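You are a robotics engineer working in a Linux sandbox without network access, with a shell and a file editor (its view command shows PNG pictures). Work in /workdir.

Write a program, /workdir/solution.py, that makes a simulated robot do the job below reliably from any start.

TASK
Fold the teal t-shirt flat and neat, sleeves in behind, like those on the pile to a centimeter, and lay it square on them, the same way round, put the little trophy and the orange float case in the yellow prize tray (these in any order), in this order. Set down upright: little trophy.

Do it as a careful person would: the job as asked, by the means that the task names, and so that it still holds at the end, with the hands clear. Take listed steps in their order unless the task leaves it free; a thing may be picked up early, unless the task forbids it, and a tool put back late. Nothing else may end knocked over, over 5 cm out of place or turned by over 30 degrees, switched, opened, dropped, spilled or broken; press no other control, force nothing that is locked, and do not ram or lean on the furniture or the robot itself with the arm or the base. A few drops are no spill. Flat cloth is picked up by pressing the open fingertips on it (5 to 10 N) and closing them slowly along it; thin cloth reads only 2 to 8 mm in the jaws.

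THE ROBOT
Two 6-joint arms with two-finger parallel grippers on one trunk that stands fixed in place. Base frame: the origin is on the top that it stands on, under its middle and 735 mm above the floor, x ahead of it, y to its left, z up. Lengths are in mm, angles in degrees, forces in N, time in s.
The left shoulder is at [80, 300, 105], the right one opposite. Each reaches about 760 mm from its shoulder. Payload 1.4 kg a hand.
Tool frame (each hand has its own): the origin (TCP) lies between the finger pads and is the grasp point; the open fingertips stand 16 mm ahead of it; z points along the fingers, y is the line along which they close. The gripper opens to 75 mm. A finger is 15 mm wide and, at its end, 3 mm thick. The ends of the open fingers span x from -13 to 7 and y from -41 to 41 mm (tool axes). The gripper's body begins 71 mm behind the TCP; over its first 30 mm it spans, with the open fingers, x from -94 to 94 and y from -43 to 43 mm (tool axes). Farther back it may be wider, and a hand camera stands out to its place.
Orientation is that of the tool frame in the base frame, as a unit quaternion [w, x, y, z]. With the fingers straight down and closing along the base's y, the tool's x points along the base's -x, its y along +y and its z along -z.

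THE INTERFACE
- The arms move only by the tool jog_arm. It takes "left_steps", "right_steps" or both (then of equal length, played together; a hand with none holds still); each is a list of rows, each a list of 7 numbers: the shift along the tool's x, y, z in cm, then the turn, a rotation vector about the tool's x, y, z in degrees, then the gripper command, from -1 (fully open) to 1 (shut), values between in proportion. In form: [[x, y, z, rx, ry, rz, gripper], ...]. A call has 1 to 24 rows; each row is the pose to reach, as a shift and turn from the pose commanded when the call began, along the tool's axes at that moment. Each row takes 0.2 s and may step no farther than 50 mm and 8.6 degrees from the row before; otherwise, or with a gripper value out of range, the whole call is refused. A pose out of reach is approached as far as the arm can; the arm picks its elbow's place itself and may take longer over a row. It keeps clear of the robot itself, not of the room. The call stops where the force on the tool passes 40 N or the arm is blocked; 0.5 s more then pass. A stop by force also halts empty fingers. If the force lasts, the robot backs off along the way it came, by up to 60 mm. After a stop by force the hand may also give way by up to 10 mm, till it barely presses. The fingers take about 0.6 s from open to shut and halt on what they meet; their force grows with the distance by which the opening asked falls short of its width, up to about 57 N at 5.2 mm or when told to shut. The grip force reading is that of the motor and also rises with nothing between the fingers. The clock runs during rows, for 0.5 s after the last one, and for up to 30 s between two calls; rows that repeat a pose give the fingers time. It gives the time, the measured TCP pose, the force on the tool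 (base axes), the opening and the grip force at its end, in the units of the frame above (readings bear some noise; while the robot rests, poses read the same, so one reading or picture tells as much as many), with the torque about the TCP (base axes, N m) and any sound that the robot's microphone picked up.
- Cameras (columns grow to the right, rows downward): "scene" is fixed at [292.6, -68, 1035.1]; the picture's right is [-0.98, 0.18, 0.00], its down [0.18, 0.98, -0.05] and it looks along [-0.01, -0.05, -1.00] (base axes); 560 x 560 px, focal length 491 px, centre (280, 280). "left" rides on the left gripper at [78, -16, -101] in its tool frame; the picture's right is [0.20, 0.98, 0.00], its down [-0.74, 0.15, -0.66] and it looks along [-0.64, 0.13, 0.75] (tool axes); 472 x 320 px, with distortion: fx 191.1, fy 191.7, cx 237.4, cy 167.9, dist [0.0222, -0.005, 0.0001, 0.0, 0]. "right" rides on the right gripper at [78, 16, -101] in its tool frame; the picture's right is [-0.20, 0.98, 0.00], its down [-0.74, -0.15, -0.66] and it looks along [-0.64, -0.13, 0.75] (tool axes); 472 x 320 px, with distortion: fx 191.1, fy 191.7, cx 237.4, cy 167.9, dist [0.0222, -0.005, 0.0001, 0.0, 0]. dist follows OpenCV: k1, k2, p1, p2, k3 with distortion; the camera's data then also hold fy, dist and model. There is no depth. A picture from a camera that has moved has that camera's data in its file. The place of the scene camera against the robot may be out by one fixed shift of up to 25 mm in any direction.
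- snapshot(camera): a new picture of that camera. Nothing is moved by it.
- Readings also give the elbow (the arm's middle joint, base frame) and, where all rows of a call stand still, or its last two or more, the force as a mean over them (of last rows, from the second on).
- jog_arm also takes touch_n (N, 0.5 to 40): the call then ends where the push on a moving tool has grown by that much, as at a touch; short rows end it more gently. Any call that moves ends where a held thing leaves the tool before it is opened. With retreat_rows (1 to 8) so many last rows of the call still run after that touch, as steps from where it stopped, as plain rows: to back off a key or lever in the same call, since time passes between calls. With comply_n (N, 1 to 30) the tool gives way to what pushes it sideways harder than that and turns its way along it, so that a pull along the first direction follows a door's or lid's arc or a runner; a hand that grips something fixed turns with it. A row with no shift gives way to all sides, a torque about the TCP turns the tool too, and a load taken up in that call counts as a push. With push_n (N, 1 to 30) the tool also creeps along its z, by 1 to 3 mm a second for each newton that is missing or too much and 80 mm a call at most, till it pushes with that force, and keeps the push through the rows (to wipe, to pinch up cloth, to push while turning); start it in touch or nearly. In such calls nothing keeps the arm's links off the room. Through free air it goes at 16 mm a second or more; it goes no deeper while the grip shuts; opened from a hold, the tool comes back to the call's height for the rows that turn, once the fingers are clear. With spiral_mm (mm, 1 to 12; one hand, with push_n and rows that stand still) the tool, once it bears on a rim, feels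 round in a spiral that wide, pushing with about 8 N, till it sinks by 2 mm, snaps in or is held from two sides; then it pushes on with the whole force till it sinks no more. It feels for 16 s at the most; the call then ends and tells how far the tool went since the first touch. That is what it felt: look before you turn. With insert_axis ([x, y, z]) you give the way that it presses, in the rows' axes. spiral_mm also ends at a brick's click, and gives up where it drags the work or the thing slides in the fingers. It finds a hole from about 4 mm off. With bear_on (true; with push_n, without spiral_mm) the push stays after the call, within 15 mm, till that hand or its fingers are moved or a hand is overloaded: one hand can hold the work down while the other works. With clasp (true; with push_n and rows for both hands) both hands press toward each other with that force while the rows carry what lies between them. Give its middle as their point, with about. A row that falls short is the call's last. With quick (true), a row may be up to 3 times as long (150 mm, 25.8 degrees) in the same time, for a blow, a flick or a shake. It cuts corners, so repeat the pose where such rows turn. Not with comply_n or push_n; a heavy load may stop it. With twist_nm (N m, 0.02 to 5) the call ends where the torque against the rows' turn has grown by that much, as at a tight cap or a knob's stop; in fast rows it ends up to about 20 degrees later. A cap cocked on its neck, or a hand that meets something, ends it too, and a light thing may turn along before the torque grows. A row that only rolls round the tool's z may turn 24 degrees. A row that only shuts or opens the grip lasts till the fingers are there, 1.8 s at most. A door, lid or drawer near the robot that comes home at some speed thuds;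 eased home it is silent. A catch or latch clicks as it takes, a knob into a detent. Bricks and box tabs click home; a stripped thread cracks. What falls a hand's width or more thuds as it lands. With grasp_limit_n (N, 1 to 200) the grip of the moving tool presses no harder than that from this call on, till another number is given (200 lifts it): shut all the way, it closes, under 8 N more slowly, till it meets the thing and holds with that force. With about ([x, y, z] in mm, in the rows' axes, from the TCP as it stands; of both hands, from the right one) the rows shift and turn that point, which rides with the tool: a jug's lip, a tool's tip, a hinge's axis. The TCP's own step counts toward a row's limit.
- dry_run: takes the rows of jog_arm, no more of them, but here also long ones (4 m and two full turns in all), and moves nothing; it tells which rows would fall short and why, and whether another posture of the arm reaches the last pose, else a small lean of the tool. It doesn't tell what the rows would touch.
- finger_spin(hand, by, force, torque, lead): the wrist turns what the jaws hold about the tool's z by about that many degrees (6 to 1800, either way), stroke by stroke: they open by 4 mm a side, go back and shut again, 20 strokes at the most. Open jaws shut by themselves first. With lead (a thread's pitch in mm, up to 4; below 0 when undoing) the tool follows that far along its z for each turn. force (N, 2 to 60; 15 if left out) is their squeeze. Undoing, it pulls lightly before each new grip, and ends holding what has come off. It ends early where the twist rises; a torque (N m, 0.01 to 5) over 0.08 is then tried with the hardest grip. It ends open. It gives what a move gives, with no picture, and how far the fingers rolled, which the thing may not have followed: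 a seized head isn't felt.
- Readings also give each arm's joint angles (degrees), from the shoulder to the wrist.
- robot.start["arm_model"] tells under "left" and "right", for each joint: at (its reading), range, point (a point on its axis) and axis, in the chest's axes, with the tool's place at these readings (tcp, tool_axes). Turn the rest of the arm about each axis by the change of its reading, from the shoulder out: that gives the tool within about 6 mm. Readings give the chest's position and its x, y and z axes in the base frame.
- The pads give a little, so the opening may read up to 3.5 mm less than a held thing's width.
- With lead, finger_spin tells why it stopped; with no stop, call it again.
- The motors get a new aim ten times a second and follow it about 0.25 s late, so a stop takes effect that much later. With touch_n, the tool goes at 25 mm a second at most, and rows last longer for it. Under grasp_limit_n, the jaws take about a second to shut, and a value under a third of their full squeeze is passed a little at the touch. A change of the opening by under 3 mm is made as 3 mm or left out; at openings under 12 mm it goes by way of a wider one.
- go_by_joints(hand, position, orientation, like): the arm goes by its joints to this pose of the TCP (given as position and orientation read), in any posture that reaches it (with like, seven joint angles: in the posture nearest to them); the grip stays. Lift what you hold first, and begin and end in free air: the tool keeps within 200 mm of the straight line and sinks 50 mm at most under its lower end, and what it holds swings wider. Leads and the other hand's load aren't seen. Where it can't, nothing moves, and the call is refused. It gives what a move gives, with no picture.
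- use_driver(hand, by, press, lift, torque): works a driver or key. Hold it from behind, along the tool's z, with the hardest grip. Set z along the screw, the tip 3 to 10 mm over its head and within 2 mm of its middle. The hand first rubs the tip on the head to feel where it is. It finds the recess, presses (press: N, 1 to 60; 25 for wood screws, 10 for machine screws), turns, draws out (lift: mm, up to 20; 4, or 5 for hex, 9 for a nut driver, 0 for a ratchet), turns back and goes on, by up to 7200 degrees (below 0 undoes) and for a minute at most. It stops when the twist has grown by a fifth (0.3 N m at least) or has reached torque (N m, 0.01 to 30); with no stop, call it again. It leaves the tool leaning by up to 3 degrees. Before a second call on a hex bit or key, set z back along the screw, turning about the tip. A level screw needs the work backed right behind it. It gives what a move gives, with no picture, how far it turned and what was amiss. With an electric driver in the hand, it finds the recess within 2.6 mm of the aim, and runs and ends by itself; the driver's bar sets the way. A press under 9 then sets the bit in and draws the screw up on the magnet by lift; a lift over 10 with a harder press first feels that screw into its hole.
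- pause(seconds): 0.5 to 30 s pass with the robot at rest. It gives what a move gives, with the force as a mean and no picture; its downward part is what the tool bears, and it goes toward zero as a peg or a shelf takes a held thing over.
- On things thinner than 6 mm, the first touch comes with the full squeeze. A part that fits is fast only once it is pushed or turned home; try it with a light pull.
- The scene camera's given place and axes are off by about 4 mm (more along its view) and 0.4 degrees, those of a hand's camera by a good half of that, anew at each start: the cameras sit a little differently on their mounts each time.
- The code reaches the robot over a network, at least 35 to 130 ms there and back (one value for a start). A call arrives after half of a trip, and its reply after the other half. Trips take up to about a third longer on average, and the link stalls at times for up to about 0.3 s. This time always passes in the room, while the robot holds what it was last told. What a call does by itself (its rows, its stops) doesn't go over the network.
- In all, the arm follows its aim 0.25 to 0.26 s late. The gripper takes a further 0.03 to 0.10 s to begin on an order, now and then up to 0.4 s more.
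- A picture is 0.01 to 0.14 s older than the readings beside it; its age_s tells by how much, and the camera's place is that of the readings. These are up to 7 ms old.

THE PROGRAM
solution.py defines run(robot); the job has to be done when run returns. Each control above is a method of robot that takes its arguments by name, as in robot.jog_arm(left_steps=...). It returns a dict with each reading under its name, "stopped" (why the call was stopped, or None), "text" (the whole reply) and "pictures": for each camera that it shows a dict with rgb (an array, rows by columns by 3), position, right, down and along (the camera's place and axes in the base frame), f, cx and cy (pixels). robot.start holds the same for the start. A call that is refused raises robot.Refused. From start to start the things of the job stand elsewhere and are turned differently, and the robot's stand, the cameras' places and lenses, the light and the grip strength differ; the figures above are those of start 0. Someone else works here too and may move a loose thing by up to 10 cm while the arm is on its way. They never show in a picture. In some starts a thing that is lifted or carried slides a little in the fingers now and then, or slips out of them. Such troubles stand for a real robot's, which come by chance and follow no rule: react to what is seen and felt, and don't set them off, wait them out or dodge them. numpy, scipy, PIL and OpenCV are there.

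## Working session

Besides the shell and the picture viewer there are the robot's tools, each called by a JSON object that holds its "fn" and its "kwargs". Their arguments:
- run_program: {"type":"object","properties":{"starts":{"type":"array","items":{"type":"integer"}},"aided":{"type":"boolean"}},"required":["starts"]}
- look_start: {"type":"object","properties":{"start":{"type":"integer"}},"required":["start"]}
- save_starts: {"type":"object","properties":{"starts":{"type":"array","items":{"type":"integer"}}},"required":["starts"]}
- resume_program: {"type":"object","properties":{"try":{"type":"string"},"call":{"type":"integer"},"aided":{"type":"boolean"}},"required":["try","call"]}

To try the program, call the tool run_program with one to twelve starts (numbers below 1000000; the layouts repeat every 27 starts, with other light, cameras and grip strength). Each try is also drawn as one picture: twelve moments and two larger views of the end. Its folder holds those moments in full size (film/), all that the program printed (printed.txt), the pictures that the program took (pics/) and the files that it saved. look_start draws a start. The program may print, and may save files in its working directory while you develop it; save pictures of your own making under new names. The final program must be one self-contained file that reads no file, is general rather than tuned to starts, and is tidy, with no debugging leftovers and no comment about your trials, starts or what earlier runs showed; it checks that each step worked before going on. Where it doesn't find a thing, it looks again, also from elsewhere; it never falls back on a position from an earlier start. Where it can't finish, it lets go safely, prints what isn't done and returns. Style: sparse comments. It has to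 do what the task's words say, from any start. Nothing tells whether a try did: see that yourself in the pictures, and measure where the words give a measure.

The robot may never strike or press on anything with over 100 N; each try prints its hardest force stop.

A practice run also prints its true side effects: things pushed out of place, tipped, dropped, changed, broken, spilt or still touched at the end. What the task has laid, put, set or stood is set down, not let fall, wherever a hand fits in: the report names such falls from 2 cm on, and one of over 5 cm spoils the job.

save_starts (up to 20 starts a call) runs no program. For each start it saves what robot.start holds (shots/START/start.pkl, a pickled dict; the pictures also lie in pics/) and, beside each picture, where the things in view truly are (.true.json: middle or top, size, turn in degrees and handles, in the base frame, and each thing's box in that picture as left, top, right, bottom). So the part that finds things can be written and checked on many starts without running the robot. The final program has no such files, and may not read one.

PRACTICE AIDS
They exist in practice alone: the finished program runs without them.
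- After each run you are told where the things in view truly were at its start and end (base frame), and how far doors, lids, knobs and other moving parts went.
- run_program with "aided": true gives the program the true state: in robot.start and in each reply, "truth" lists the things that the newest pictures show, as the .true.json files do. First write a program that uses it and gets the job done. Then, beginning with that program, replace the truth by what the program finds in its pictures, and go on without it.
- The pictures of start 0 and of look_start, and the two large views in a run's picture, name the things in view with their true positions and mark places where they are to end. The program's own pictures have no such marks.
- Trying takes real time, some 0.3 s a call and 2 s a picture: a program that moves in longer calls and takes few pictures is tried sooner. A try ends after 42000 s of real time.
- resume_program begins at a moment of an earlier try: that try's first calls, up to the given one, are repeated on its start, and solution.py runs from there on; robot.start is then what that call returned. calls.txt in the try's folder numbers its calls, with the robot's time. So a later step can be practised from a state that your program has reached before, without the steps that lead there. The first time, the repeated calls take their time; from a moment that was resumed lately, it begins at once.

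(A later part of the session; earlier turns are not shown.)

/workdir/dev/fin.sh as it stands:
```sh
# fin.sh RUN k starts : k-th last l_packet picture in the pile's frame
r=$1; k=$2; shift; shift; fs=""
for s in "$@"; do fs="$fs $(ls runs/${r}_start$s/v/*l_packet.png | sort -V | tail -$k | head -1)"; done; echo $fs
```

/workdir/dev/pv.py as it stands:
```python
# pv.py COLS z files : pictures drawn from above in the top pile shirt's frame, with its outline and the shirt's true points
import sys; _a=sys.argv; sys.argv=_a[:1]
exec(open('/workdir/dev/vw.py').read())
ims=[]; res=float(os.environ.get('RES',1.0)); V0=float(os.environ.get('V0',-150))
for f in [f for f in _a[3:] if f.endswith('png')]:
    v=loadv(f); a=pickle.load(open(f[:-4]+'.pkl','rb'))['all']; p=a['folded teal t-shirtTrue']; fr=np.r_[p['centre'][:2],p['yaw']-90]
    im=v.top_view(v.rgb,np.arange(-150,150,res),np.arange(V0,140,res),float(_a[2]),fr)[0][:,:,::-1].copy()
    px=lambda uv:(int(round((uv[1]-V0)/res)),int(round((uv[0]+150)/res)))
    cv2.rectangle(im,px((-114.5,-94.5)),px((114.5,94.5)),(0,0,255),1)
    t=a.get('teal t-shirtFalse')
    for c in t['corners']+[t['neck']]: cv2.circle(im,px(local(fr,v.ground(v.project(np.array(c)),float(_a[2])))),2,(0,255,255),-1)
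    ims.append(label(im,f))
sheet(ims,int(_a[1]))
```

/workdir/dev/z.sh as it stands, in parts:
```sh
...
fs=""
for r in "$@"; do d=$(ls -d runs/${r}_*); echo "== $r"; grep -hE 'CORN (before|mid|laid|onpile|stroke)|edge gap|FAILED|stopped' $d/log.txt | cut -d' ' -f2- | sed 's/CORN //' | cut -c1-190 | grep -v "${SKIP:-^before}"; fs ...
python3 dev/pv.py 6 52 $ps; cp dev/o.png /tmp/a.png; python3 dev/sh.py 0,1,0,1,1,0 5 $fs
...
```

{"fn": "run_program", "kwargs": {"starts": [1,2,3,4,5,8,11,13,17,19,23,26], "aided": true}}

```text
start 1: the program ran to its end; ended at 300 s after 272 calls; force stops 0; side effects: none; picture: runs/051_start1/film.png
truly, at the start (base frame, mm): teal t-shirt middle [424.0, -116.0, 2.0], its own corners (two of the hem, then the upper outer ends) [[654.0, 52.0, 2.0], [657.0, -281.0, 2.0], [311.0, -369.0, 3.0], [307.0, 135.0, 3.0]], the middle of its top edge [221.0, -117.0, 2.0], 100% lying open; little trophy middle [446.0, -376.0, 26.0], turned 111.0 degrees; derby tray top [287.0, -437.0, 4.0], turned 79.0 degrees; orange float case middle [530.0, -442.0, 11.0], turned -148.0 degrees; folded teal t-shirt middle [444.0, 287.0, 31.0], turned 84.0 degrees; folded teal t-shirt middle [445.0, 289.0, 10.0], turned 82.0 degrees; sinker tin middle [352.0, 455.0, 8.0], turned 90.0 degrees; spoon case middle [442.0, 457.0, 8.0], turned 82.0 degrees; jig case middle [532.0, 460.0, 8.0], turned 96.0 degrees; yellow prize tray middle [287.0, -437.0, 14.0], turned 79.0 degrees; flat box left back ear middle [355.0, 541.0, 2.0], turned to 0.0 degrees (shut 90.0, open 0.0); flat box left side middle [449.0, 541.0, 2.0], turned to 0.0 degrees (shut 90.0, open 0.0); flat box left front ear middle [545.0, 541.0, 2.0], turned to -0.0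 degrees (shut 90.0, open 0.0); flat box back wall middle [354.0, 655.0, 2.0], turned to -0.0 degrees (shut 90.0, open 0.0); flat box middle [449.0, 655.0, 2.0], turned 90.0 degrees; flat box front wall middle [543.0, 655.0, 2.0], turned to -0.0 degrees (shut 90.0, open 0.0)
truly, at the end (base frame, mm): teal t-shirt middle [444.0, 289.0, 54.0], its own corners (two of the hem, then the upper outer ends) [[353.0, 271.0, 52.0], [369.0, 319.0, 52.0], [434.0, 262.0, 49.0], [414.0, 333.0, 55.0]], the middle of its top edge [333.0, 316.0, 42.0], 28% lying open; little trophy middle [324.0, -445.0, 30.0], turned 80.0 degrees; derby tray top [287.0, -437.0, 4.0], turned 79.0 degrees; orange float case middle [262.0, -433.0, 15.0], turned 170.0 degrees; yellow prize tray middle [287.0, -437.0, 14.0], turned 79.0 degrees; box leaflet middle [53.0, 655.0, 133.0], turned 90.0 degrees; sinker tin middle [352.0, 455.0, 8.0], turned 90.0 degrees; spoon case middle [442.0, 457.0, 8.0], turned 82.0 degrees; folded teal t-shirt middle [444.0, 287.0, 31.0], turned 84.0 degrees; folded teal t-shirt middle [445.0, 289.0, 10.0], turned 82.0 degrees; jig case middle [532.0, 460.0, 8.0], turned 96.0 degrees
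truly, parts that move: flat box left back ear turns from 90 (shut) to 0 (open) degrees: 0 at the start, 0 to 0 on the way, 0 at the end; flat box left side turns from 90 (shut) to 0 (open) degrees: 0 at the start, 0 to 0 on the way, 0 at the end; flat box left front ear turns from 90 (shut) to 0 (open) degrees: -0 at the start, -0 to -0 on the way, -0 at the end; flat box back wall turns from 90 (shut) to 0 (open) degrees: -0 at the start, -0 to -0 on the way, -0 at the end; flat box front wall turns from 90 (shut) to 0 (open) degrees: -0 at the start, -0 to -0 on the way, -0 at the end; flat box left lid wing turns from 90 (shut) to 0 (open) degrees: 0 at the start, 0 to 0 on the way, 0 at the end; flat box lid turns from 90 (shut) to 0 (open) degrees: -0 at the start, -0 to -0 on the way, -0 at the end; flat box right back ear turns from 90 (shut) to 0 (open) degrees: 0 at the start, 0 to 0 on the way, 0 at the end

start 2: the program ran to its end; ended at 297 s after 286 calls; force stops 0; side effects: none; picture: runs/051_start2/film.png
truly, at the start (base frame, mm): teal t-shirt middle [380.0, -17.0, 2.0], its own corners (two of the hem, then the upper outer ends) [[616.0, 144.0, 2.0], [607.0, -189.0, 2.0], [258.0, -266.0, 3.0], [272.0, 238.0, 3.0]], the middle of its top edge [177.0, -12.0, 2.0], 100% lying open; little trophy middle [511.0, -269.0, 26.0], turned -44.0 degrees; derby tray top [361.0, -326.0, 4.0], turned 91.0 degrees; orange float case middle [493.0, -370.0, 11.0], turned -48.0 degrees; yellow prize tray middle [361.0, -326.0, 14.0], turned 91.0 degrees; folded teal t-shirt middle [340.0, 391.0, 31.0], turned 106.0 degrees; folded teal t-shirt middle [341.0, 382.0, 10.0], turned 103.0 degrees; spoon case middle [392.0, 557.0,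 8.0], turned 82.0 degrees; jig case middle [482.0, 560.0, 8.0], turned 96.0 degrees; flat box left side middle [399.0, 641.0, 2.0], turned to 0.0 degrees (shut 90.0, open 0.0); flat box left front ear middle [495.0, 641.0, 2.0], turned to -0.0 degrees (shut 90.0, open 0.0)
truly, at the end (base frame, mm): teal t-shirt middle [344.0, 389.0, 54.0], its own corners (two of the hem, then the upper outer ends) [[271.0, 347.0, 49.0], [263.0, 391.0, 54.0], [339.0, 366.0, 47.0], [299.0, 427.0, 57.0]], the middle of its top edge [235.0, 358.0, 43.0], 28% lying open; little trophy middle [334.0, -325.0, 30.0], turned -88.0 degrees; derby tray top [361.0, -326.0, 4.0], turned 91.0 degrees; orange float case middle [386.0, -325.0, 15.0], turned 0.0 degrees; folded teal t-shirt middle [340.0, 391.0, 31.0], turned 106.0 degrees; folded teal t-shirt middle [341.0, 382.0, 10.0], turned 103.0 degrees; yellow prize tray middle [361.0, -326.0, 14.0], turned 91.0 degrees; jig case middle [482.0, 560.0, 8.0], turned 96.0 degrees
truly, parts that move: flat box left side turns from 90 (shut) to 0 (open) degrees: 0 at the start, 0 to 0 on the way, 0 at the end; flat box left front ear turns from 90 (shut) to 0 (open) degrees: -0 at the start, -0 to -0 on the way, -0 at the end; flat box left lid wing turns from 90 (shut) to 0 (open) degrees: 0 at the start, 0 to 0 on the way, 0 at the end; flat box lid turns from 90 (shut) to 0 (open) degrees: -0 at the start, -0 to -0 on the way, -0 at the end; flat box lid flap turns from 90 (shut) to 0 (open) degrees: 0 at the start, 0 to 0 on the way, 0 at the end; flat box back wall turns from 90 (shut) to 0 (open) degrees: -0 at the start, -0 to -0 on the way, -0 at the end; flat box right lid wing turns from 90 (shut) to 0 (open) degrees: 0 at the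 start, 0 to 0 on the way, 0 at the end; flat box left back ear turns from 90 (shut) to 0 (open) degrees: 0 at the start, 0 to 0 on the way, 0 at the end

start 3: the program ran to its end; ended at 459 s after 432 calls; force stops 0; side effects: none; picture: runs/051_start3/film.png
truly, at the start (base frame, mm): teal t-shirt middle [356.0, -110.0, 2.0], its own corners (two of the hem, then the upper outer ends) [[587.0, 57.0, 2.0], [587.0, -276.0, 2.0], [241.0, -362.0, 3.0], [241.0, 142.0, 3.0]], the middle of its top edge [153.0, -110.0, 2.0], 100% lying open; little trophy middle [447.0, -472.0, 26.0], turned -104.0 degrees; derby tray top [283.0, -436.0, 4.0], turned 79.0 degrees; orange float case middle [411.0, -371.0, 11.0], turned 102.0 degrees; folded teal t-shirt middle [328.0, 306.0, 31.0], turned 96.0 degrees; folded teal t-shirt middle [328.0, 299.0, 10.0], turned 94.0 degrees; spoon case middle [392.0, 457.0, 8.0], turned 82.0 degrees; jig case middle [482.0, 460.0, 8.0], turned 96.0 degrees; sinker tin middle [302.0, 455.0, 8.0], turned 90.0 degrees; yellow prize tray middle [283.0, -436.0, 14.0], turned 79.0 degrees; flat box left side middle [399.0, 541.0, 2.0], turned to 0.0 degrees (shut 90.0, open 0.0); flat box left back ear middle [305.0, 541.0, 2.0], turned to 0.0 degrees (shut 90.0, open 0.0); flat box left front ear middle [495.0, 541.0, 2.0], turned to -0.0 degrees (shut 90.0, open 0.0); flat box middle [399.0, 655.0, 2.0], turned 90.0 degrees; flat box front wall middle [493.0, 655.0, 2.0], turned to -0.0 degrees (shut 90.0, open 0.0); flat box wall top middle [519.0, 655.0, 2.0], turned to -0.0 degrees (shut 90.0, open 0.0)
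truly, at the end (base frame, mm): teal t-shirt middle [336.0, 304.0, 55.0], its own corners (two of the hem, then the upper outer ends) [[254.0, 258.0, 51.0], [233.0, 320.0, 59.0], [342.0, 254.0, 47.0], [303.0, 342.0, 57.0]], the middle of its top edge [224.0, 309.0, 54.0], 27% lying open; little trophy middle [460.0, -300.0, 26.0], turned -78.0 degrees; derby tray top [283.0, -436.0, 4.0], turned 79.0 degrees; orange float case middle [285.0, -436.0, 15.0], turned 168.0 degrees; yellow prize tray middle [283.0, -436.0, 14.0], turned 79.0 degrees; sinker tin middle [302.0, 455.0, 8.0], turned 90.0 degrees; folded teal t-shirt middle [328.0, 306.0, 31.0], turned 96.0 degrees; spoon case middle [392.0, 457.0, 8.0], turned 82.0 degrees; flat box left side middle [399.0, 541.0, 2.0], turned to 0.0 degrees (shut 90.0, open 0.0); folded teal t-shirt middle [328.0, 299.0, 10.0], turned 94.0 degrees; jig case middle [482.0, 460.0, 8.0], turned 96.0 degrees; flat box left front ear middle [495.0, 541.0, 2.0], turned to -0.0 degrees (shut 90.0, open 0.0)
truly, parts that move: flat box left side turns from 90 (shut) to 0 (open) degrees: 0 at the start, 0 to 0 on the way, 0 at the end; flat box left back ear turns from 90 (shut) to 0 (open) degrees: 0 at the start, 0 to 0 on the way, 0 at the end; flat box left front ear turns from 90 (shut) to 0 (open) degrees: -0 at the start, -0 to -0 on the way, -0 at the end; flat box front wall turns from 90 (shut) to 0 (open) degrees: -0 at the start, -0 to -0 on the way, -0 at the end; flat box wall top turns from 90 (shut) to 0 (open) degrees: -0 at the start, -0 to -0 on the way, -0 at the end; flat box left lid wing turns from 90 (shut) to 0 (open) degrees: 0 at the start, 0 to 0 on the way, 0 at the end; flat box lid turns from 90 (shut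) to 0 (open) degrees: -0 at the start, -0 to -0 on the way, -0 at the end; flat box lid flap turns from 90 (shut) to 0 (open) degrees: 0 at the start, 0 to 0 on the way, 0 at the end
Not done, the prize tray: not seen standing in the tray: little trophy

start 4: the program ran to its end; ended at 314 s after 290 calls; force stops 0; side effects: none; picture: runs/051_start4/film.png
truly, at the start (base frame, mm): teal t-shirt middle [385.0, -16.0, 2.0], its own corners (two of the hem, then the upper outer ends) [[613.0, 155.0, 2.0], [620.0, -178.0, 2.0], [277.0, -270.0, 5.0], [265.0, 234.0, 3.0]], the middle of its top edge [182.0, -20.0, 2.0], 100% lying open; little trophy middle [447.0, -241.0, 26.0], turned 66.0 degrees; derby tray top [326.0, -326.0, 4.0], turned 91.0 degrees; orange float case middle [494.0, -390.0, 11.0], turned 125.0 degrees; folded teal t-shirt middle [464.0, 398.0, 31.0], turned 94.0 degrees; folded teal t-shirt middle [463.0, 393.0, 10.0], turned 91.0 degrees; yellow prize tray middle [326.0, -326.0, 14.0], turned 91.0 degrees; sinker tin middle [352.0, 555.0, 8.0], turned 90.0 degrees; spoon case middle [442.0, 557.0, 8.0], turned 82.0 degrees; jig case middle [532.0, 560.0, 8.0], turned 96.0 degrees; flat box left back ear middle [355.0, 641.0, 2.0], turned to 0.0 degrees (shut 90.0, open 0.0); flat box left side middle [449.0, 641.0, 2.0], turned to 0.0 degrees (shut 90.0, open 0.0); flat box left front ear middle [545.0, 641.0, 2.0], turned to -0.0 degrees (shut 90.0, open 0.0); flat box left lid wing middle [263.0, 651.0, 2.0], turned to 0.0 degrees (shut 90.0, open 0.0)
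truly, at the end (base frame, mm): teal t-shirt middle [472.0, 392.0, 54.0], its own corners (two of the hem, then the upper outer ends) [[394.0, 366.0, 52.0], [392.0, 428.0, 54.0], [430.0, 358.0, 64.0], [473.0, 395.0, 56.0]], the middle of its top edge [358.0, 401.0, 43.0], 29% lying open; little trophy middle [306.0, -318.0, 30.0], turned 88.0 degrees; derby tray top [326.0, -326.0, 4.0], turned 91.0 degrees; orange float case middle [354.0, -326.0, 15.0], turned -179.0 degrees; sinker tin middle [352.0, 555.0, 8.0], turned 90.0 degrees; flat box left lid wing middle [263.0, 651.0, 2.0], turned to 0.0 degrees (shut 90.0, open 0.0); yellow prize tray middle [326.0, -326.0, 14.0], turned 91.0 degrees; flat box left back ear middle [355.0, 641.0, 2.0], turned to 0.0 degrees (shut 90.0, open 0.0); spoon case middle [442.0, 557.0, 8.0], turned 82.0 degrees; folded teal t-shirt middle [464.0, 400.0, 31.0], turned 94.0 degrees; folded teal t-shirt middle [463.0, 393.0, 10.0], turned 91.0 degrees; flat box lid middle [265.0, 755.0, 2.0], turned to -0.0 degrees (shut 90.0, open 0.0); flat box left side middle [449.0, 641.0, 2.0], turned to 0.0 degrees (shut 90.0, open 0.0); flat box back wall middle [354.0, 755.0, 2.0], turned to -0.0 degrees (shut 90.0, open 0.0); jig case middle [532.0, 560.0, 8.0], turned 96.0 degrees; flat box middle [449.0, 755.0, 2.0], turned 90.0 degrees
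truly, parts that move: flat box left back ear turns from 90 (shut) to 0 (open) degrees: 0 at the start, 0 to 0 on the way, 0 at the end; flat box left side turns from 90 (shut) to 0 (open) degrees: 0 at the start, 0 to 0 on the way, 0 at the end; flat box left front ear turns from 90 (shut) to 0 (open) degrees: -0 at the start, -0 to -0 on the way, -0 at the end; flat box left lid wing turns from 90 (shut) to 0 (open) degrees: 0 at the start, 0 to 0 on the way, 0 at the end; flat box lid turns from 90 (shut) to 0 (open) degrees: -0 at the start, -0 to -0 on the way, -0 at the end; flat box back wall turns from 90 (shut) to 0 (open) degrees: -0 at the start, -0 to -0 on the way, -0 at the end; flat box lid flap turns from 90 (shut) to 0 (open) degrees: 0 at the start, 0 to 0 on the way, 0 at the end; flat box front wall turns from 90 (shut) to 0 (open) degrees: -0 at the start, -0 to -0 on the way, -0 at the end

start 5: the program ran to its end; ended at 287 s after 278 calls; force stops 0; side effects: none; picture: runs/051_start5/film.png
truly, at the start (base frame, mm): teal t-shirt middle [306.0, -60.0, 2.0], its own corners (two of the hem, then the upper outer ends) [[537.0, 107.0, 2.0], [537.0, -226.0, 2.0], [191.0, -312.0, 3.0], [191.0, 192.0, 3.0]], the middle of its top edge [103.0, -60.0, 2.0], 100% lying open; little trophy middle [477.0, -285.0, 26.0], turned 128.0 degrees; derby tray top [223.0, -402.0, 4.0], turned 106.0 degrees; orange float case middle [490.0, -402.0, 11.0], turned 153.0 degrees; folded teal t-shirt middle [336.0, 343.0, 31.0], turned 83.0 degrees; folded teal t-shirt middle [337.0, 345.0, 10.0], turned 80.0 degrees; jig case middle [432.0, 510.0, 8.0], turned 96.0 degrees; yellow prize tray middle [223.0, -402.0, 14.0], turned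 106.0 degrees; spoon case middle [342.0, 507.0, 8.0], turned 82.0 degrees; flat box left side middle [349.0, 591.0, 2.0], turned to 0.0 degrees (shut 90.0, open 0.0); flat box left front ear middle [445.0, 591.0, 2.0], turned to -0.0 degrees (shut 90.0, open 0.0); flat box front wall middle [443.0, 705.0, 2.0], turned to -0.0 degrees (shut 90.0, open 0.0); flat box middle [349.0, 705.0, 2.0], turned 90.0 degrees; flat box wall top middle [469.0, 705.0, 2.0], turned to -0.0 degrees (shut 90.0, open 0.0); flat box inner wall middle [494.0, 705.0, 2.0], turned to 0.0 degrees (shut 90.0, open 0.0)
truly, at the end (base frame, mm): teal t-shirt middle [340.0, 342.0, 54.0], its own corners (two of the hem, then the upper outer ends) [[261.0, 337.0, 52.0], [265.0, 388.0, 51.0], [323.0, 313.0, 50.0], [303.0, 389.0, 56.0]], the middle of its top edge [226.0, 357.0, 43.0], 29% lying open; little trophy middle [250.0, -395.0, 30.0], turned 106.0 degrees; derby tray top [223.0, -402.0, 4.0], turned 106.0 degrees; orange float case middle [199.0, -409.0, 15.0], turned -165.0 degrees; yellow prize tray middle [223.0, -402.0, 14.0], turned 106.0 degrees; folded teal t-shirt middle [337.0, 345.0, 10.0], turned 80.0 degrees
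truly, parts that move: flat box left side turns from 90 (shut) to 0 (open) degrees: 0 at the start, 0 to 0 on the way, 0 at the end; flat box left front ear turns from 90 (shut) to 0 (open) degrees: -0 at the start, -0 to -0 on the way, -0 at the end; flat box front wall turns from 90 (shut) to 0 (open) degrees: -0 at the start, -0 to -0 on the way, -0 at the end; flat box wall top turns from 90 (shut) to 0 (open) degrees: -0 at the start, -0 to -0 on the way, -0 at the end; flat box inner wall turns from 90 (shut) to 0 (open) degrees: 0 at the start, 0 to 0 on the way, 0 at the end; flat box left lid wing turns from 90 (shut) to 0 (open) degrees: 0 at the start, 0 to 0 on the way, 0 at the end; flat box left back ear turns from 90 (shut) to 0 (open) degrees: 0 at the start, 0 to 0 on the way, 0 at the end; flat box lid turns from 90 (shut) to 0 (open) degrees: -0 at the start, -0 to -0 on the way, -0 at the end

start 8: the program ran to its end; ended at 294 s after 271 calls; force stops 0; side effects: none; picture: runs/051_start8/film.png
truly, at the start (base frame, mm): teal t-shirt middle [362.0, -67.0, 2.0], its own corners (two of the hem, then the upper outer ends) [[593.0, 100.0, 2.0], [594.0, -233.0, 2.0], [249.0, -319.0, 2.0], [247.0, 185.0, 3.0]], the middle of its top edge [159.0, -67.0, 2.0], 100% lying open; little trophy middle [452.0, -261.0, 26.0], turned 55.0 degrees; derby tray top [329.0, -391.0, 4.0], turned 82.0 degrees; orange float case middle [553.0, -437.0, 11.0], turned -86.0 degrees; folded teal t-shirt middle [432.0, 340.0, 31.0], turned 84.0 degrees; folded teal t-shirt middle [434.0, 342.0, 10.0], turned 82.0 degrees; spoon case middle [392.0, 507.0, 8.0], turned 82.0 degrees; sinker tin middle [302.0, 505.0, 8.0], turned 90.0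 degrees; jig case middle [482.0, 510.0, 8.0], turned 96.0 degrees; yellow prize tray middle [329.0, -391.0, 14.0], turned 82.0 degrees; flat box left side middle [399.0, 591.0, 2.0], turned to 0.0 degrees (shut 90.0, open 0.0); flat box left front ear middle [495.0, 591.0, 2.0], turned to -0.0 degrees (shut 90.0, open 0.0); flat box middle [399.0, 705.0, 2.0], turned 90.0 degrees; flat box front wall middle [493.0, 705.0, 2.0], turned to -0.0 degrees (shut 90.0, open 0.0); flat box wall top middle [519.0, 705.0, 2.0], turned to -0.0 degrees (shut 90.0, open 0.0); flat box inner wall middle [544.0, 705.0, 2.0], turned to 0.0 degrees (shut 90.0, open 0.0)
truly, at the end (base frame, mm): teal t-shirt middle [437.0, 339.0, 54.0], its own corners (two of the hem, then the upper outer ends) [[342.0, 332.0, 50.0], [346.0, 377.0, 53.0], [437.0, 312.0, 47.0], [421.0, 390.0, 55.0]], the middle of its top edge [330.0, 362.0, 45.0], 27% lying open; little trophy middle [365.0, -397.0, 30.0], turned 82.0 degrees; derby tray top [328.0, -392.0, 4.0], turned 82.0 degrees; orange float case middle [323.0, -392.0, 15.0], turned -98.0 degrees; yellow prize tray middle [328.0, -392.0, 14.0], turned 82.0 degrees; box leaflet middle [3.0, 705.0, 133.0], turned 90.0 degrees; folded teal t-shirt middle [432.0, 340.0, 31.0], turned 84.0 degrees; folded teal t-shirt middle [434.0, 342.0, 10.0], turned 82.0 degrees
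truly, parts that move: flat box left side turns from 90 (shut) to 0 (open) degrees: 0 at the start, 0 to 0 on the way, 0 at the end; flat box left front ear turns from 90 (shut) to 0 (open) degrees: -0 at the start, -0 to -0 on the way, -0 at the end; flat box front wall turns from 90 (shut) to 0 (open) degrees: -0 at the start, -0 to -0 on the way, -0 at the end; flat box wall top turns from 90 (shut) to 0 (open) degrees: -0 at the start, -0 to -0 on the way, -0 at the end; flat box inner wall turns from 90 (shut) to 0 (open) degrees: 0 at the start, 0 to 0 on the way, 0 at the end; flat box left lid wing turns from 90 (shut) to 0 (open) degrees: 0 at the start, 0 to 0 on the way, 0 at the end; flat box left back ear turns from 90 (shut) to 0 (open) degrees: 0 at the start, 0 to 0 on the way, 0 at the end; flat box lid turns from 90 (shut) to 0 (open) degrees: -0 at the start, -0 to -0 on the way, -0 at the end

start 11: the program ran to its end; ended at 409 s after 394 calls; force stops 0; side effects: none; picture: runs/051_start11/film.png
truly, at the start (base frame, mm): teal t-shirt middle [338.0, -19.0, 2.0], its own corners (two of the hem, then the upper outer ends) [[568.0, 149.0, 2.0], [571.0, -184.0, 2.0], [226.0, -272.0, 3.0], [221.0, 232.0, 3.0]], the middle of its top edge [135.0, -21.0, 2.0], 100% lying open; little trophy middle [404.0, -265.0, 26.0], turned 91.0 degrees; derby tray top [329.0, -350.0, 4.0], turned 88.0 degrees; orange float case middle [528.0, -273.0, 11.0], turned -147.0 degrees; folded teal t-shirt middle [409.0, 376.0, 31.0], turned 77.0 degrees; folded teal t-shirt middle [411.0, 375.0, 10.0], turned 74.0 degrees; yellow prize tray middle [329.0, -350.0, 14.0], turned 88.0 degrees; spoon case middle [392.0, 557.0, 8.0],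 turned 82.0 degrees; jig case middle [482.0, 560.0, 8.0], turned 96.0 degrees; flat box left side middle [399.0, 641.0, 2.0], turned to 0.0 degrees (shut 90.0, open 0.0); flat box left front ear middle [495.0, 641.0, 2.0], turned to -0.0 degrees (shut 90.0, open 0.0)
truly, at the end (base frame, mm): teal t-shirt middle [413.0, 369.0, 55.0], its own corners (two of the hem, then the upper outer ends) [[325.0, 376.0, 57.0], [329.0, 395.0, 56.0], [364.0, 302.0, 53.0], [396.0, 401.0, 54.0]], the middle of its top edge [316.0, 423.0, 43.0], 26% lying open; little trophy middle [364.0, -348.0, 30.0], turned 179.0 degrees; derby tray top [329.0, -350.0, 4.0], turned 88.0 degrees; orange float case middle [307.0, -347.0, 15.0], turned 178.0 degrees; sinker tin middle [302.0, 555.0, 8.0], turned 90.0 degrees; yellow prize tray middle [329.0, -350.0, 14.0], turned 88.0 degrees; flat box left back ear middle [305.0, 641.0, 2.0], turned to 0.0 degrees (shut 90.0, open 0.0); spoon case middle [392.0, 557.0, 8.0], turned 82.0 degrees; folded teal t-shirt middle [409.0, 376.0, 31.0], turned 77.0 degrees; folded teal t-shirt middle [411.0, 375.0, 10.0], turned 74.0 degrees; flat box left side middle [399.0, 641.0, 2.0], turned to 0.0 degrees (shut 90.0, open 0.0); jig case middle [482.0, 560.0, 8.0], turned 96.0 degrees; flat box middle [399.0, 755.0, 2.0], turned 90.0 degrees; flat box left front ear middle [495.0, 641.0, 2.0], turned to -0.0 degrees (shut 90.0, open 0.0)
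truly, parts that move: flat box left side turns from 90 (shut) to 0 (open) degrees: 0 at the start, 0 to 0 on the way, 0 at the end; flat box left front ear turns from 90 (shut) to 0 (open) degrees: -0 at the start, -0 to -0 on the way, -0 at the end; flat box left lid wing turns from 90 (shut) to 0 (open) degrees: 0 at the start, 0 to 0 on the way, 0 at the end; flat box lid turns from 90 (shut) to 0 (open) degrees: -0 at the start, -0 to -0 on the way, -0 at the end; flat box lid flap turns from 90 (shut) to 0 (open) degrees: 0 at the start, 0 to 0 on the way, 0 at the end; flat box right lid wing turns from 90 (shut) to 0 (open) degrees: 0 at the start, 0 to 0 on the way, 0 at the end; flat box left back ear turns from 90 (shut) to 0 (open) degrees: 0 at the start, 0 to 0 on the way, 0 at the end; flat box back wall turns from 90 (shut) to 0 (open) degrees: -0 at the start, -0 to -0 on the way, -0 at the end

start 13: the program ran to its end; ended at 310 s after 286 calls; force stops 0; side effects: none; picture: runs/051_start13/film.png
truly, at the start (base frame, mm): teal t-shirt middle [353.0, -114.0, 2.0], its own corners (two of the hem, then the upper outer ends) [[583.0, 54.0, 2.0], [586.0, -278.0, 2.0], [240.0, -367.0, 3.0], [236.0, 137.0, 3.0]], the middle of its top edge [150.0, -116.0, 2.0], 100% lying open; little trophy middle [445.0, -415.0, 26.0], turned 154.0 degrees; derby tray top [265.0, -459.0, 4.0], turned 89.0 degrees; orange float case middle [520.0, -470.0, 11.0], turned -55.0 degrees; folded teal t-shirt middle [383.0, 281.0, 31.0], turned 84.0 degrees; folded teal t-shirt middle [385.0, 283.0, 10.0], turned 82.0 degrees; sinker tin middle [352.0, 455.0, 8.0], turned 90.0 degrees; spoon case middle [442.0, 457.0, 8.0], turned 82.0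 degrees; yellow prize tray middle [265.0, -459.0, 14.0], turned 89.0 degrees; jig case middle [532.0, 460.0, 8.0], turned 96.0 degrees; flat box left back ear middle [355.0, 541.0, 2.0], turned to 0.0 degrees (shut 90.0, open 0.0); flat box left side middle [449.0, 541.0, 2.0], turned to 0.0 degrees (shut 90.0, open 0.0); flat box left front ear middle [545.0, 541.0, 2.0], turned to -0.0 degrees (shut 90.0, open 0.0); flat box back wall middle [354.0, 655.0, 2.0], turned to -0.0 degrees (shut 90.0, open 0.0); flat box middle [449.0, 655.0, 2.0], turned 90.0 degrees; flat box front wall middle [543.0, 655.0, 2.0], turned to -0.0 degrees (shut 90.0, open 0.0)
truly, at the end (base frame, mm): teal t-shirt middle [386.0, 279.0, 54.0], its own corners (two of the hem, then the upper outer ends) [[301.0, 269.0, 50.0], [310.0, 318.0, 52.0], [387.0, 261.0, 48.0], [360.0, 333.0, 55.0]], the middle of its top edge [276.0, 308.0, 43.0], 28% lying open; little trophy middle [299.0, -462.0, 30.0], turned 178.0 degrees; derby tray top [265.0, -459.0, 4.0], turned 89.0 degrees; orange float case middle [240.0, -460.0, 15.0], turned 0.0 degrees; yellow prize tray middle [265.0, -459.0, 14.0], turned 89.0 degrees; sinker tin middle [352.0, 455.0, 8.0], turned 90.0 degrees; folded teal t-shirt middle [383.0, 281.0, 31.0], turned 84.0 degrees; folded teal t-shirt middle [385.0, 283.0, 10.0], turned 82.0 degrees
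truly, parts that move: flat box left back ear turns from 90 (shut) to 0 (open) degrees: 0 at the start, 0 to 0 on the way, 0 at the end; flat box left side turns from 90 (shut) to 0 (open) degrees: 0 at the start, 0 to 0 on the way, 0 at the end; flat box left front ear turns from 90 (shut) to 0 (open) degrees: -0 at the start, -0 to -0 on the way, -0 at the end; flat box back wall turns from 90 (shut) to 0 (open) degrees: -0 at the start, -0 to -0 on the way, -0 at the end; flat box front wall turns from 90 (shut) to 0 (open) degrees: -0 at the start, -0 to -0 on the way, -0 at the end; flat box left lid wing turns from 90 (shut) to 0 (open) degrees: 0 at the start, 0 to 0 on the way, 0 at the end; flat box lid flap turns from 90 (shut) to 0 (open) degrees: 0 at the start, 0 to 0 on the way, 0 at the end; flat box lid turns from 90 (shut) to 0 (open) degrees: -0 at the start, -0 to -0 on the way, -0 at the end

start 17: the program ran to its end; ended at 315 s after 273 calls; force stops 0; side effects: none; picture: runs/051_start17/film.png
truly, at the start (base frame, mm): teal t-shirt middle [293.0, 34.0, 2.0], its own corners (two of the hem, then the upper outer ends) [[524.0, 201.0, 2.0], [524.0, -132.0, 2.0], [178.0, -218.0, 3.0], [178.0, 286.0, 3.0]], the middle of its top edge [90.0, 34.0, 2.0], 100% lying open; little trophy middle [392.0, -277.0, 26.0], turned 141.0 degrees; derby tray top [230.0, -303.0, 4.0], turned 98.0 degrees; orange float case middle [493.0, -213.0, 11.0], turned 75.0 degrees; folded teal t-shirt middle [398.0, 437.0, 31.0], turned 100.0 degrees; folded teal t-shirt middle [399.0, 427.0, 10.0], turned 98.0 degrees; yellow prize tray middle [230.0, -303.0, 14.0], turned 98.0 degrees; jig case middle [432.0, 610.0, 8.0], turned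 96.0 degrees; flat box left front ear middle [445.0, 691.0, 2.0], turned to -0.0 degrees (shut 90.0, open 0.0)
truly, at the end (base frame, mm): teal t-shirt middle [399.0, 433.0, 54.0], its own corners (two of the hem, then the upper outer ends) [[311.0, 412.0, 52.0], [323.0, 453.0, 50.0], [360.0, 395.0, 60.0], [404.0, 465.0, 47.0]], the middle of its top edge [284.0, 415.0, 40.0], 28% lying open; little trophy middle [270.0, -296.0, 30.0], turned -172.0 degrees; derby tray top [230.0, -303.0, 4.0], turned 98.0 degrees; orange float case middle [202.0, -305.0, 15.0], turned -20.0 degrees; yellow prize tray middle [230.0, -303.0, 14.0], turned 98.0 degrees; folded teal t-shirt middle [398.0, 437.0, 31.0], turned 100.0 degrees; folded teal t-shirt middle [399.0, 427.0, 10.0], turned 98.0 degrees; box leaflet middle [-47.0, 805.0, 133.0], turned 90.0 degrees
truly, parts that move: flat box left front ear turns from 90 (shut) to 0 (open) degrees: -0 at the start, -0 to -0 on the way, -0 at the end; flat box left lid wing turns from 90 (shut) to 0 (open) degrees: 0 at the start, 0 to 0 on the way, 0 at the end; flat box left back ear turns from 90 (shut) to 0 (open) degrees: 0 at the start, 0 to 0 on the way, 0 at the end; flat box left side turns from 90 (shut) to 0 (open) degrees: 0 at the start, 0 to 0 on the way, 0 at the end; flat box lid turns from 90 (shut) to 0 (open) degrees: -0 at the start, -0 to -0 on the way, -0 at the end; flat box back wall turns from 90 (shut) to 0 (open) degrees: -0 at the start, -0 to -0 on the way, -0 at the end; flat box lid flap turns from 90 (shut) to 0 (open) degrees: 0 at the start, 0 to 0 on the way, 0 at the end; flat box front wall turns from 90 (shut) to 0 (open) degrees: -0 at the start, -0 to -0 on the way, -0 at the end

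start 19: the program ran to its end; ended at 308 s after 289 calls; force stops 0; side effects: none; picture: runs/051_start19/film.png
truly, at the start (base frame, mm): teal t-shirt middle [406.0, 40.0, 2.0], its own corners (two of the hem, then the upper outer ends) [[637.0, 207.0, 2.0], [637.0, -126.0, 2.0], [291.0, -212.0, 3.0], [291.0, 292.0, 3.0]], the middle of its top edge [203.0, 40.0, 2.0], 100% lying open; little trophy middle [418.0, -235.0, 26.0], turned -44.0 degrees; derby tray top [295.0, -324.0, 4.0], turned 88.0 degrees; orange float case middle [537.0, -214.0, 11.0], turned 116.0 degrees; yellow prize tray middle [295.0, -324.0, 14.0], turned 88.0 degrees; folded teal t-shirt middle [418.0, 436.0, 31.0], turned 88.0 degrees; folded teal t-shirt middle [420.0, 435.0, 10.0], turned 86.0 degrees; spoon case middle [442.0, 607.0, 8.0], turned 82.0 degrees; jig case middle [532.0, 610.0, 8.0], turned 96.0 degrees; flat box left side middle [449.0, 691.0, 2.0], turned to 0.0 degrees (shut 90.0, open 0.0); flat box left front ear middle [545.0, 691.0, 2.0], turned to -0.0 degrees (shut 90.0, open 0.0)
truly, at the end (base frame, mm): teal t-shirt middle [418.0, 426.0, 54.0], its own corners (two of the hem, then the upper outer ends) [[323.0, 418.0, 51.0], [348.0, 475.0, 49.0], [368.0, 394.0, 62.0], [440.0, 436.0, 46.0]], the middle of its top edge [304.0, 437.0, 42.0], 27% lying open; little trophy middle [332.0, -324.0, 30.0], turned -92.0 degrees; derby tray top [295.0, -324.0, 4.0], turned 88.0 degrees; orange float case middle [285.0, -322.0, 15.0], turned 88.0 degrees; yellow prize tray middle [295.0, -324.0, 14.0], turned 88.0 degrees; sinker tin middle [352.0, 605.0, 8.0], turned 90.0 degrees; folded teal t-shirt middle [418.0, 436.0, 31.0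], turned 88.0 degrees; flat box left lid wing middle [263.0, 701.0, 2.0], turned to 0.0 degrees (shut 90.0, open 0.0); folded teal t-shirt middle [420.0, 435.0, 10.0], turned 86.0 degrees; flat box left back ear middle [355.0, 691.0, 2.0], turned to 0.0 degrees (shut 90.0, open 0.0); spoon case middle [442.0, 607.0, 8.0], turned 82.0 degrees; flat box lid middle [265.0, 805.0, 2.0], turned to -0.0 degrees (shut 90.0, open 0.0); flat box left side middle [449.0, 691.0, 2.0], turned to 0.0 degrees (shut 90.0, open 0.0); flat box back wall middle [354.0, 805.0, 2.0], turned to -0.0 degrees (shut 90.0, open 0.0)
truly, parts that move: flat box left side turns from 90 (shut) to 0 (open) degrees: 0 at the start, 0 to 0 on the way, 0 at the end; flat box left front ear turns from 90 (shut) to 0 (open) degrees: -0 at the start, -0 to -0 on the way, -0 at the end; flat box lid flap turns from 90 (shut) to 0 (open) degrees: 0 at the start, 0 to 0 on the way, 0 at the end; flat box lid turns from 90 (shut) to 0 (open) degrees: -0 at the start, -0 to -0 on the way, -0 at the end; flat box left back ear turns from 90 (shut) to 0 (open) degrees: 0 at the start, 0 to 0 on the way, 0 at the end; flat box left lid wing turns from 90 (shut) to 0 (open) degrees: 0 at the start, 0 to 0 on the way, 0 at the end; flat box back wall turns from 90 (shut) to 0 (open) degrees: -0 at the start, -0 to -0 on the way, -0 at the end; flat box front wall turns from 90 (shut) to 0 (open) degrees: -0 at the start, -0 to -0 on the way, -0 at the end

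start 23: the program ran to its end; ended at 313 s after 286 calls; force stops 0; side effects: none; picture: runs/051_start23/film.png
truly, at the start (base frame, mm): teal t-shirt middle [306.0, -10.0, 2.0], its own corners (two of the hem, then the upper outer ends) [[537.0, 157.0, 2.0], [537.0, -176.0, 2.0], [191.0, -262.0, 3.0], [191.0, 242.0, 3.0]], the middle of its top edge [103.0, -10.0, 2.0], 100% lying open; little trophy middle [444.0, -355.0, 26.0], turned 144.0 degrees; derby tray top [270.0, -369.0, 4.0], turned 97.0 degrees; orange float case middle [529.0, -338.0, 11.0], turned -40.0 degrees; folded teal t-shirt middle [378.0, 389.0, 31.0], turned 107.0 degrees; folded teal t-shirt middle [379.0, 382.0, 10.0], turned 104.0 degrees; yellow prize tray middle [270.0, -369.0, 14.0], turned 97.0 degrees; spoon case middle [342.0, 557.0, 8.0], turned 82.0 degrees; jig case middle [432.0, 560.0, 8.0], turned 96.0 degrees; flat box left side middle [349.0, 641.0, 2.0], turned to 0.0 degrees (shut 90.0, open 0.0); flat box left front ear middle [445.0, 641.0, 2.0], turned to -0.0 degrees (shut 90.0, open 0.0)
truly, at the end (base frame, mm): teal t-shirt middle [383.0, 387.0, 54.0], its own corners (two of the hem, then the upper outer ends) [[311.0, 347.0, 50.0], [294.0, 386.0, 53.0], [389.0, 374.0, 48.0], [345.0, 409.0, 55.0]], the middle of its top edge [274.0, 366.0, 43.0], 28% lying open; little trophy middle [308.0, -363.0, 30.0], turned -173.0 degrees; derby tray top [270.0, -369.0, 4.0], turned 97.0 degrees; orange float case middle [248.0, -370.0, 15.0], turned 7.0 degrees; yellow prize tray middle [270.0, -369.0, 14.0], turned 97.0 degrees; folded teal t-shirt middle [378.0, 389.0, 31.0], turned 107.0 degrees
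truly, parts that move: flat box left side turns from 90 (shut) to 0 (open) degrees: 0 at the start, 0 to 0 on the way, 0 at the end; flat box left front ear turns from 90 (shut) to 0 (open) degrees: -0 at the start, -0 to -0 on the way, -0 at the end; flat box front wall turns from 90 (shut) to 0 (open) degrees: -0 at the start, -0 to -0 on the way, -0 at the end; flat box left lid wing turns from 90 (shut) to 0 (open) degrees: 0 at the start, 0 to 0 on the way, 0 at the end; flat box left back ear turns from 90 (shut) to 0 (open) degrees: 0 at the start, 0 to 0 on the way, 0 at the end; flat box lid turns from 90 (shut) to 0 (open) degrees: -0 at the start, -0 to -0 on the way, -0 at the end; flat box back wall turns from 90 (shut) to 0 (open) degrees: -0 at the start, -0 to -0 on the way, -0 at the end; flat box lid flap turns from 90 (shut) to 0 (open) degrees: 0 at the start, 0 to 0 on the way, 0 at the end

start 26: the program ran to its end; ended at 281 s after 273 calls; force stops 0; side effects: none; picture: runs/051_start26/film.png
truly, at the start (base frame, mm): teal t-shirt middle [335.0, -17.0, 2.0], its own corners (two of the hem, then the upper outer ends) [[567.0, 149.0, 2.0], [566.0, -184.0, 2.0], [220.0, -269.0, 3.0], [221.0, 236.0, 3.0]], the middle of its top edge [132.0, -17.0, 2.0], 100% lying open; little trophy middle [398.0, -285.0, 26.0], turned 104.0 degrees; derby tray top [224.0, -353.0, 4.0], turned 90.0 degrees; orange float case middle [523.0, -210.0, 11.0], turned 91.0 degrees; folded teal t-shirt middle [430.0, 357.0, 31.0], turned 107.0 degrees; folded teal t-shirt middle [431.0, 349.0, 10.0], turned 104.0 degrees; yellow prize tray middle [224.0, -353.0, 14.0], turned 90.0 degrees; spoon case middle [392.0, 557.0, 8.0],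 turned 82.0 degrees; jig case middle [482.0, 560.0, 8.0], turned 96.0 degrees; flat box left side middle [399.0, 641.0, 2.0], turned to 0.0 degrees (shut 90.0, open 0.0); flat box left front ear middle [495.0, 641.0, 2.0], turned to -0.0 degrees (shut 90.0, open 0.0)
truly, at the end (base frame, mm): teal t-shirt middle [435.0, 354.0, 54.0], its own corners (two of the hem, then the upper outer ends) [[351.0, 318.0, 52.0], [346.0, 353.0, 53.0], [403.0, 311.0, 56.0], [450.0, 382.0, 46.0]], the middle of its top edge [328.0, 333.0, 45.0], 27% lying open; little trophy middle [269.0, -353.0, 30.0], turned 90.0 degrees; derby tray top [224.0, -353.0, 4.0], turned 90.0 degrees; orange float case middle [204.0, -351.0, 15.0], turned 46.0 degrees; yellow prize tray middle [224.0, -353.0, 14.0], turned 90.0 degrees; sinker tin middle [302.0, 555.0, 8.0], turned 90.0 degrees; flat box left lid wing middle [213.0, 651.0, 2.0], turned to 0.0 degrees (shut 90.0, open 0.0); flat box left back ear middle [305.0, 641.0, 2.0], turned to 0.0 degrees (shut 90.0, open 0.0); spoon case middle [392.0, 557.0, 8.0], turned 82.0 degrees; folded teal t-shirt middle [430.0, 357.0, 31.0], turned 106.0 degrees; flat box left side middle [399.0, 641.0, 2.0], turned to 0.0 degrees (shut 90.0, open 0.0); flat box lid middle [215.0, 755.0, 2.0], turned to -0.0 degrees (shut 90.0, open 0.0); folded teal t-shirt middle [431.0, 349.0, 10.0], turned 104.0 degrees; flat box back wall middle [304.0, 755.0, 2.0], turned to -0.0 degrees (shut 90.0, open 0.0); flat box middle [399.0, 755.0, 2.0], turned 90.0 degrees
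truly, parts that move: flat box left side turns from 90 (shut) to 0 (open) degrees: 0 at the start, 0 to 0 on the way, 0 at the end; flat box left front ear turns from 90 (shut) to 0 (open) degrees: -0 at the start, -0 to -0 on the way, -0 at the end; flat box lid flap turns from 90 (shut) to 0 (open) degrees: 0 at the start, 0 to 0 on the way, 0 at the end; flat box left lid wing turns from 90 (shut) to 0 (open) degrees: 0 at the start, 0 to 0 on the way, 0 at the end; flat box left back ear turns from 90 (shut) to 0 (open) degrees: 0 at the start, 0 to 0 on the way, 0 at the end; flat box lid turns from 90 (shut) to 0 (open) degrees: -0 at the start, -0 to -0 on the way, -0 at the end; flat box back wall turns from 90 (shut) to 0 (open) degrees: -0 at the start, -0 to -0 on the way, -0 at the end; flat box right lid wing turns from 90 (shut) to 0 (open) degrees: 0 at the start, 0 to 0 on the way, 0 at the end
```

```bash
cd /workdir; S="1 3 5 8 13 23 2 4 11 17 19 26"; for s in $S; do echo "== $s $(grep -hE 'edge gap|CORN size' runs/051_start$s/log.txt | cut -d' ' -f2- | cut -c1-32 | tr '\n' ' ')"; grep -hE 'CORN laid|trouble|FAILED' runs/051_start$s/log.txt | cut -d' ' -f2- | sed 's/CORN laid //' | cut -c1-190; done; python3 dev/pv.py 6 52 $(bash dev/fin.sh 051 2 $S) $(bash dev/fin.sh 051 1 $S)
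```

```text
== 1 CORN size [226.9 188.1] edge gap 5.3 z -2.09967321445176 
[-110  -74   60] [ 90 -94  55] [101  80  60] [-98 102  51] neck [-113.   20.   42.] hem [-89. -23.  52. -77.  26.  52.] top 82.0 pile [0.4 1.9] 0
== 3 CORN size [220.4 184.4] edge gap 9.0 z 0 [-2.5  6.3  3.1 
[-88 -96  54] [103 -95  61] [94 90 62] [-108   77   60] neck [-104.   14.   54.] hem [-78. -40.  51. -94.  24.  59.] top 78.0 pile [-0.2  1. ] 1
FAILED Traceback (most recent call last):
== 5 CORN size [229.2 190.3] edge gap 6.3 z 0 [0.7 5.1 4.7] 
[-98 -96  56] [103 -94  64] [95 90 43] [-104   89   44] neck [-110.    0.   43.] hem [-73. -15.  52. -76.  36.  51.] top 82.0 pile [0.7 1.1] 1
== 8 CORN size [221.2 189.3] edge gap 5.9 z 0 [-0.6  4.2  4.6 
[-97 -87  64] [  95 -100   63] [98 85 59] [-93  90  59] neck [-104.   10.   45.] hem [-89. -19.  50. -90.  26.  53.] top 79.0 pile [-0.1 -1.3] 0
== 13 CORN size [225.8 189.3] edge gap 6.2 z 0 [-3.8  5.2  3.8 
[-110  -82   55] [  95 -106   53] [105  70  47] [-100   89   62] neck [-109.   13.   43.] hem [-80. -23.  50. -76.  27.  52.] top 79.0 pile [ 0.3 -1.6] 0
== 23 CORN size [221.4 189.9] edge gap 6.4 z 0 [-1.5  3.3  5.5 
[-94 -86  57] [101 -97  61] [104  79  50] [-98  90  63] neck [-105.    9.   43.] hem [-75. -20.  50. -80.  23.  53.] top 76.0 pile [1.1 1.4] 0
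== 2 CORN size [226.4 186.2] edge gap 7.0 z -0.81593091849800 
[-99 -93  63] [104 -94  58] [97 82 45] [-108   88   58] neck [-110.   -2.   43.] hem [-78. -22.  49. -74.  22.  54.] top 80.0 pile [0.3 2.9] 1
== 4 CORN size [227.7 192.1] edge gap 4.3 z -1.52886336959952 
[-108  -87   58] [  95 -110   60] [105  70  64] [-89  99  50] neck [-108.    6.   43.] hem [-75. -32.  52. -72.  30.  54.] top 81.0 pile [-2.2 -3.5] -1
== 11 CORN size [222.2 174.3] edge gap 4.8 z -0.77058530621996 
[-102  -82   56] [ 88 -99  58] [101  73  45] [-100   82   54] neck [-102.   22.   43.] hem [-82. -22.  57. -83.  -2.  56.] top 76.0 pile [-0.5 -1. ] 1
trouble a move was cut short: stopped in row 3 (right hand): the held thing left the tool; the commanded pose is now the measured one
trouble a move was cut short: stopped in row 14 (right hand): the held thing left the tool; the commanded pose is now the measured one
trouble the little trophy is not where it was
trouble the little trophy is not where it was
trouble the little trophy is not where it was
trouble the little trophy is not where it was
== 17 CORN size [230.  188.6] edge gap 6.5 z 0 [-2.5  3.7  5.  
[-114  -71   56] [  79 -104   67] [96 82 54] [-105   95   54] neck [-118.    1.   40.] hem [-92.  -7.  52. -73.  32.  50.] top 79.0 pile [-2.   3.2] 0
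== 19 CORN size [227.6 185.6] edge gap 7.6 z 0 [1.1 5.1 4.6] 
[-119  -77   52] [  88 -105   58] [103  71  47] [-97  96  53] neck [-116.   -2.   42.] hem [-95. -19.  51. -74.  39.  49.] top 75.0 pile [-1.9  5.2] 2
== 26 CORN size [218.8 187.8] edge gap 5.2 z -0.21462805455179 
[-90 -96  47] [ 98 -93  60] [101  84  50] [-91  97  63] neck [-105.    7.   45.] hem [-87. -14.  52. -82.  21.  53.] top 77.0 pile [-0.1  2. ] 0
```

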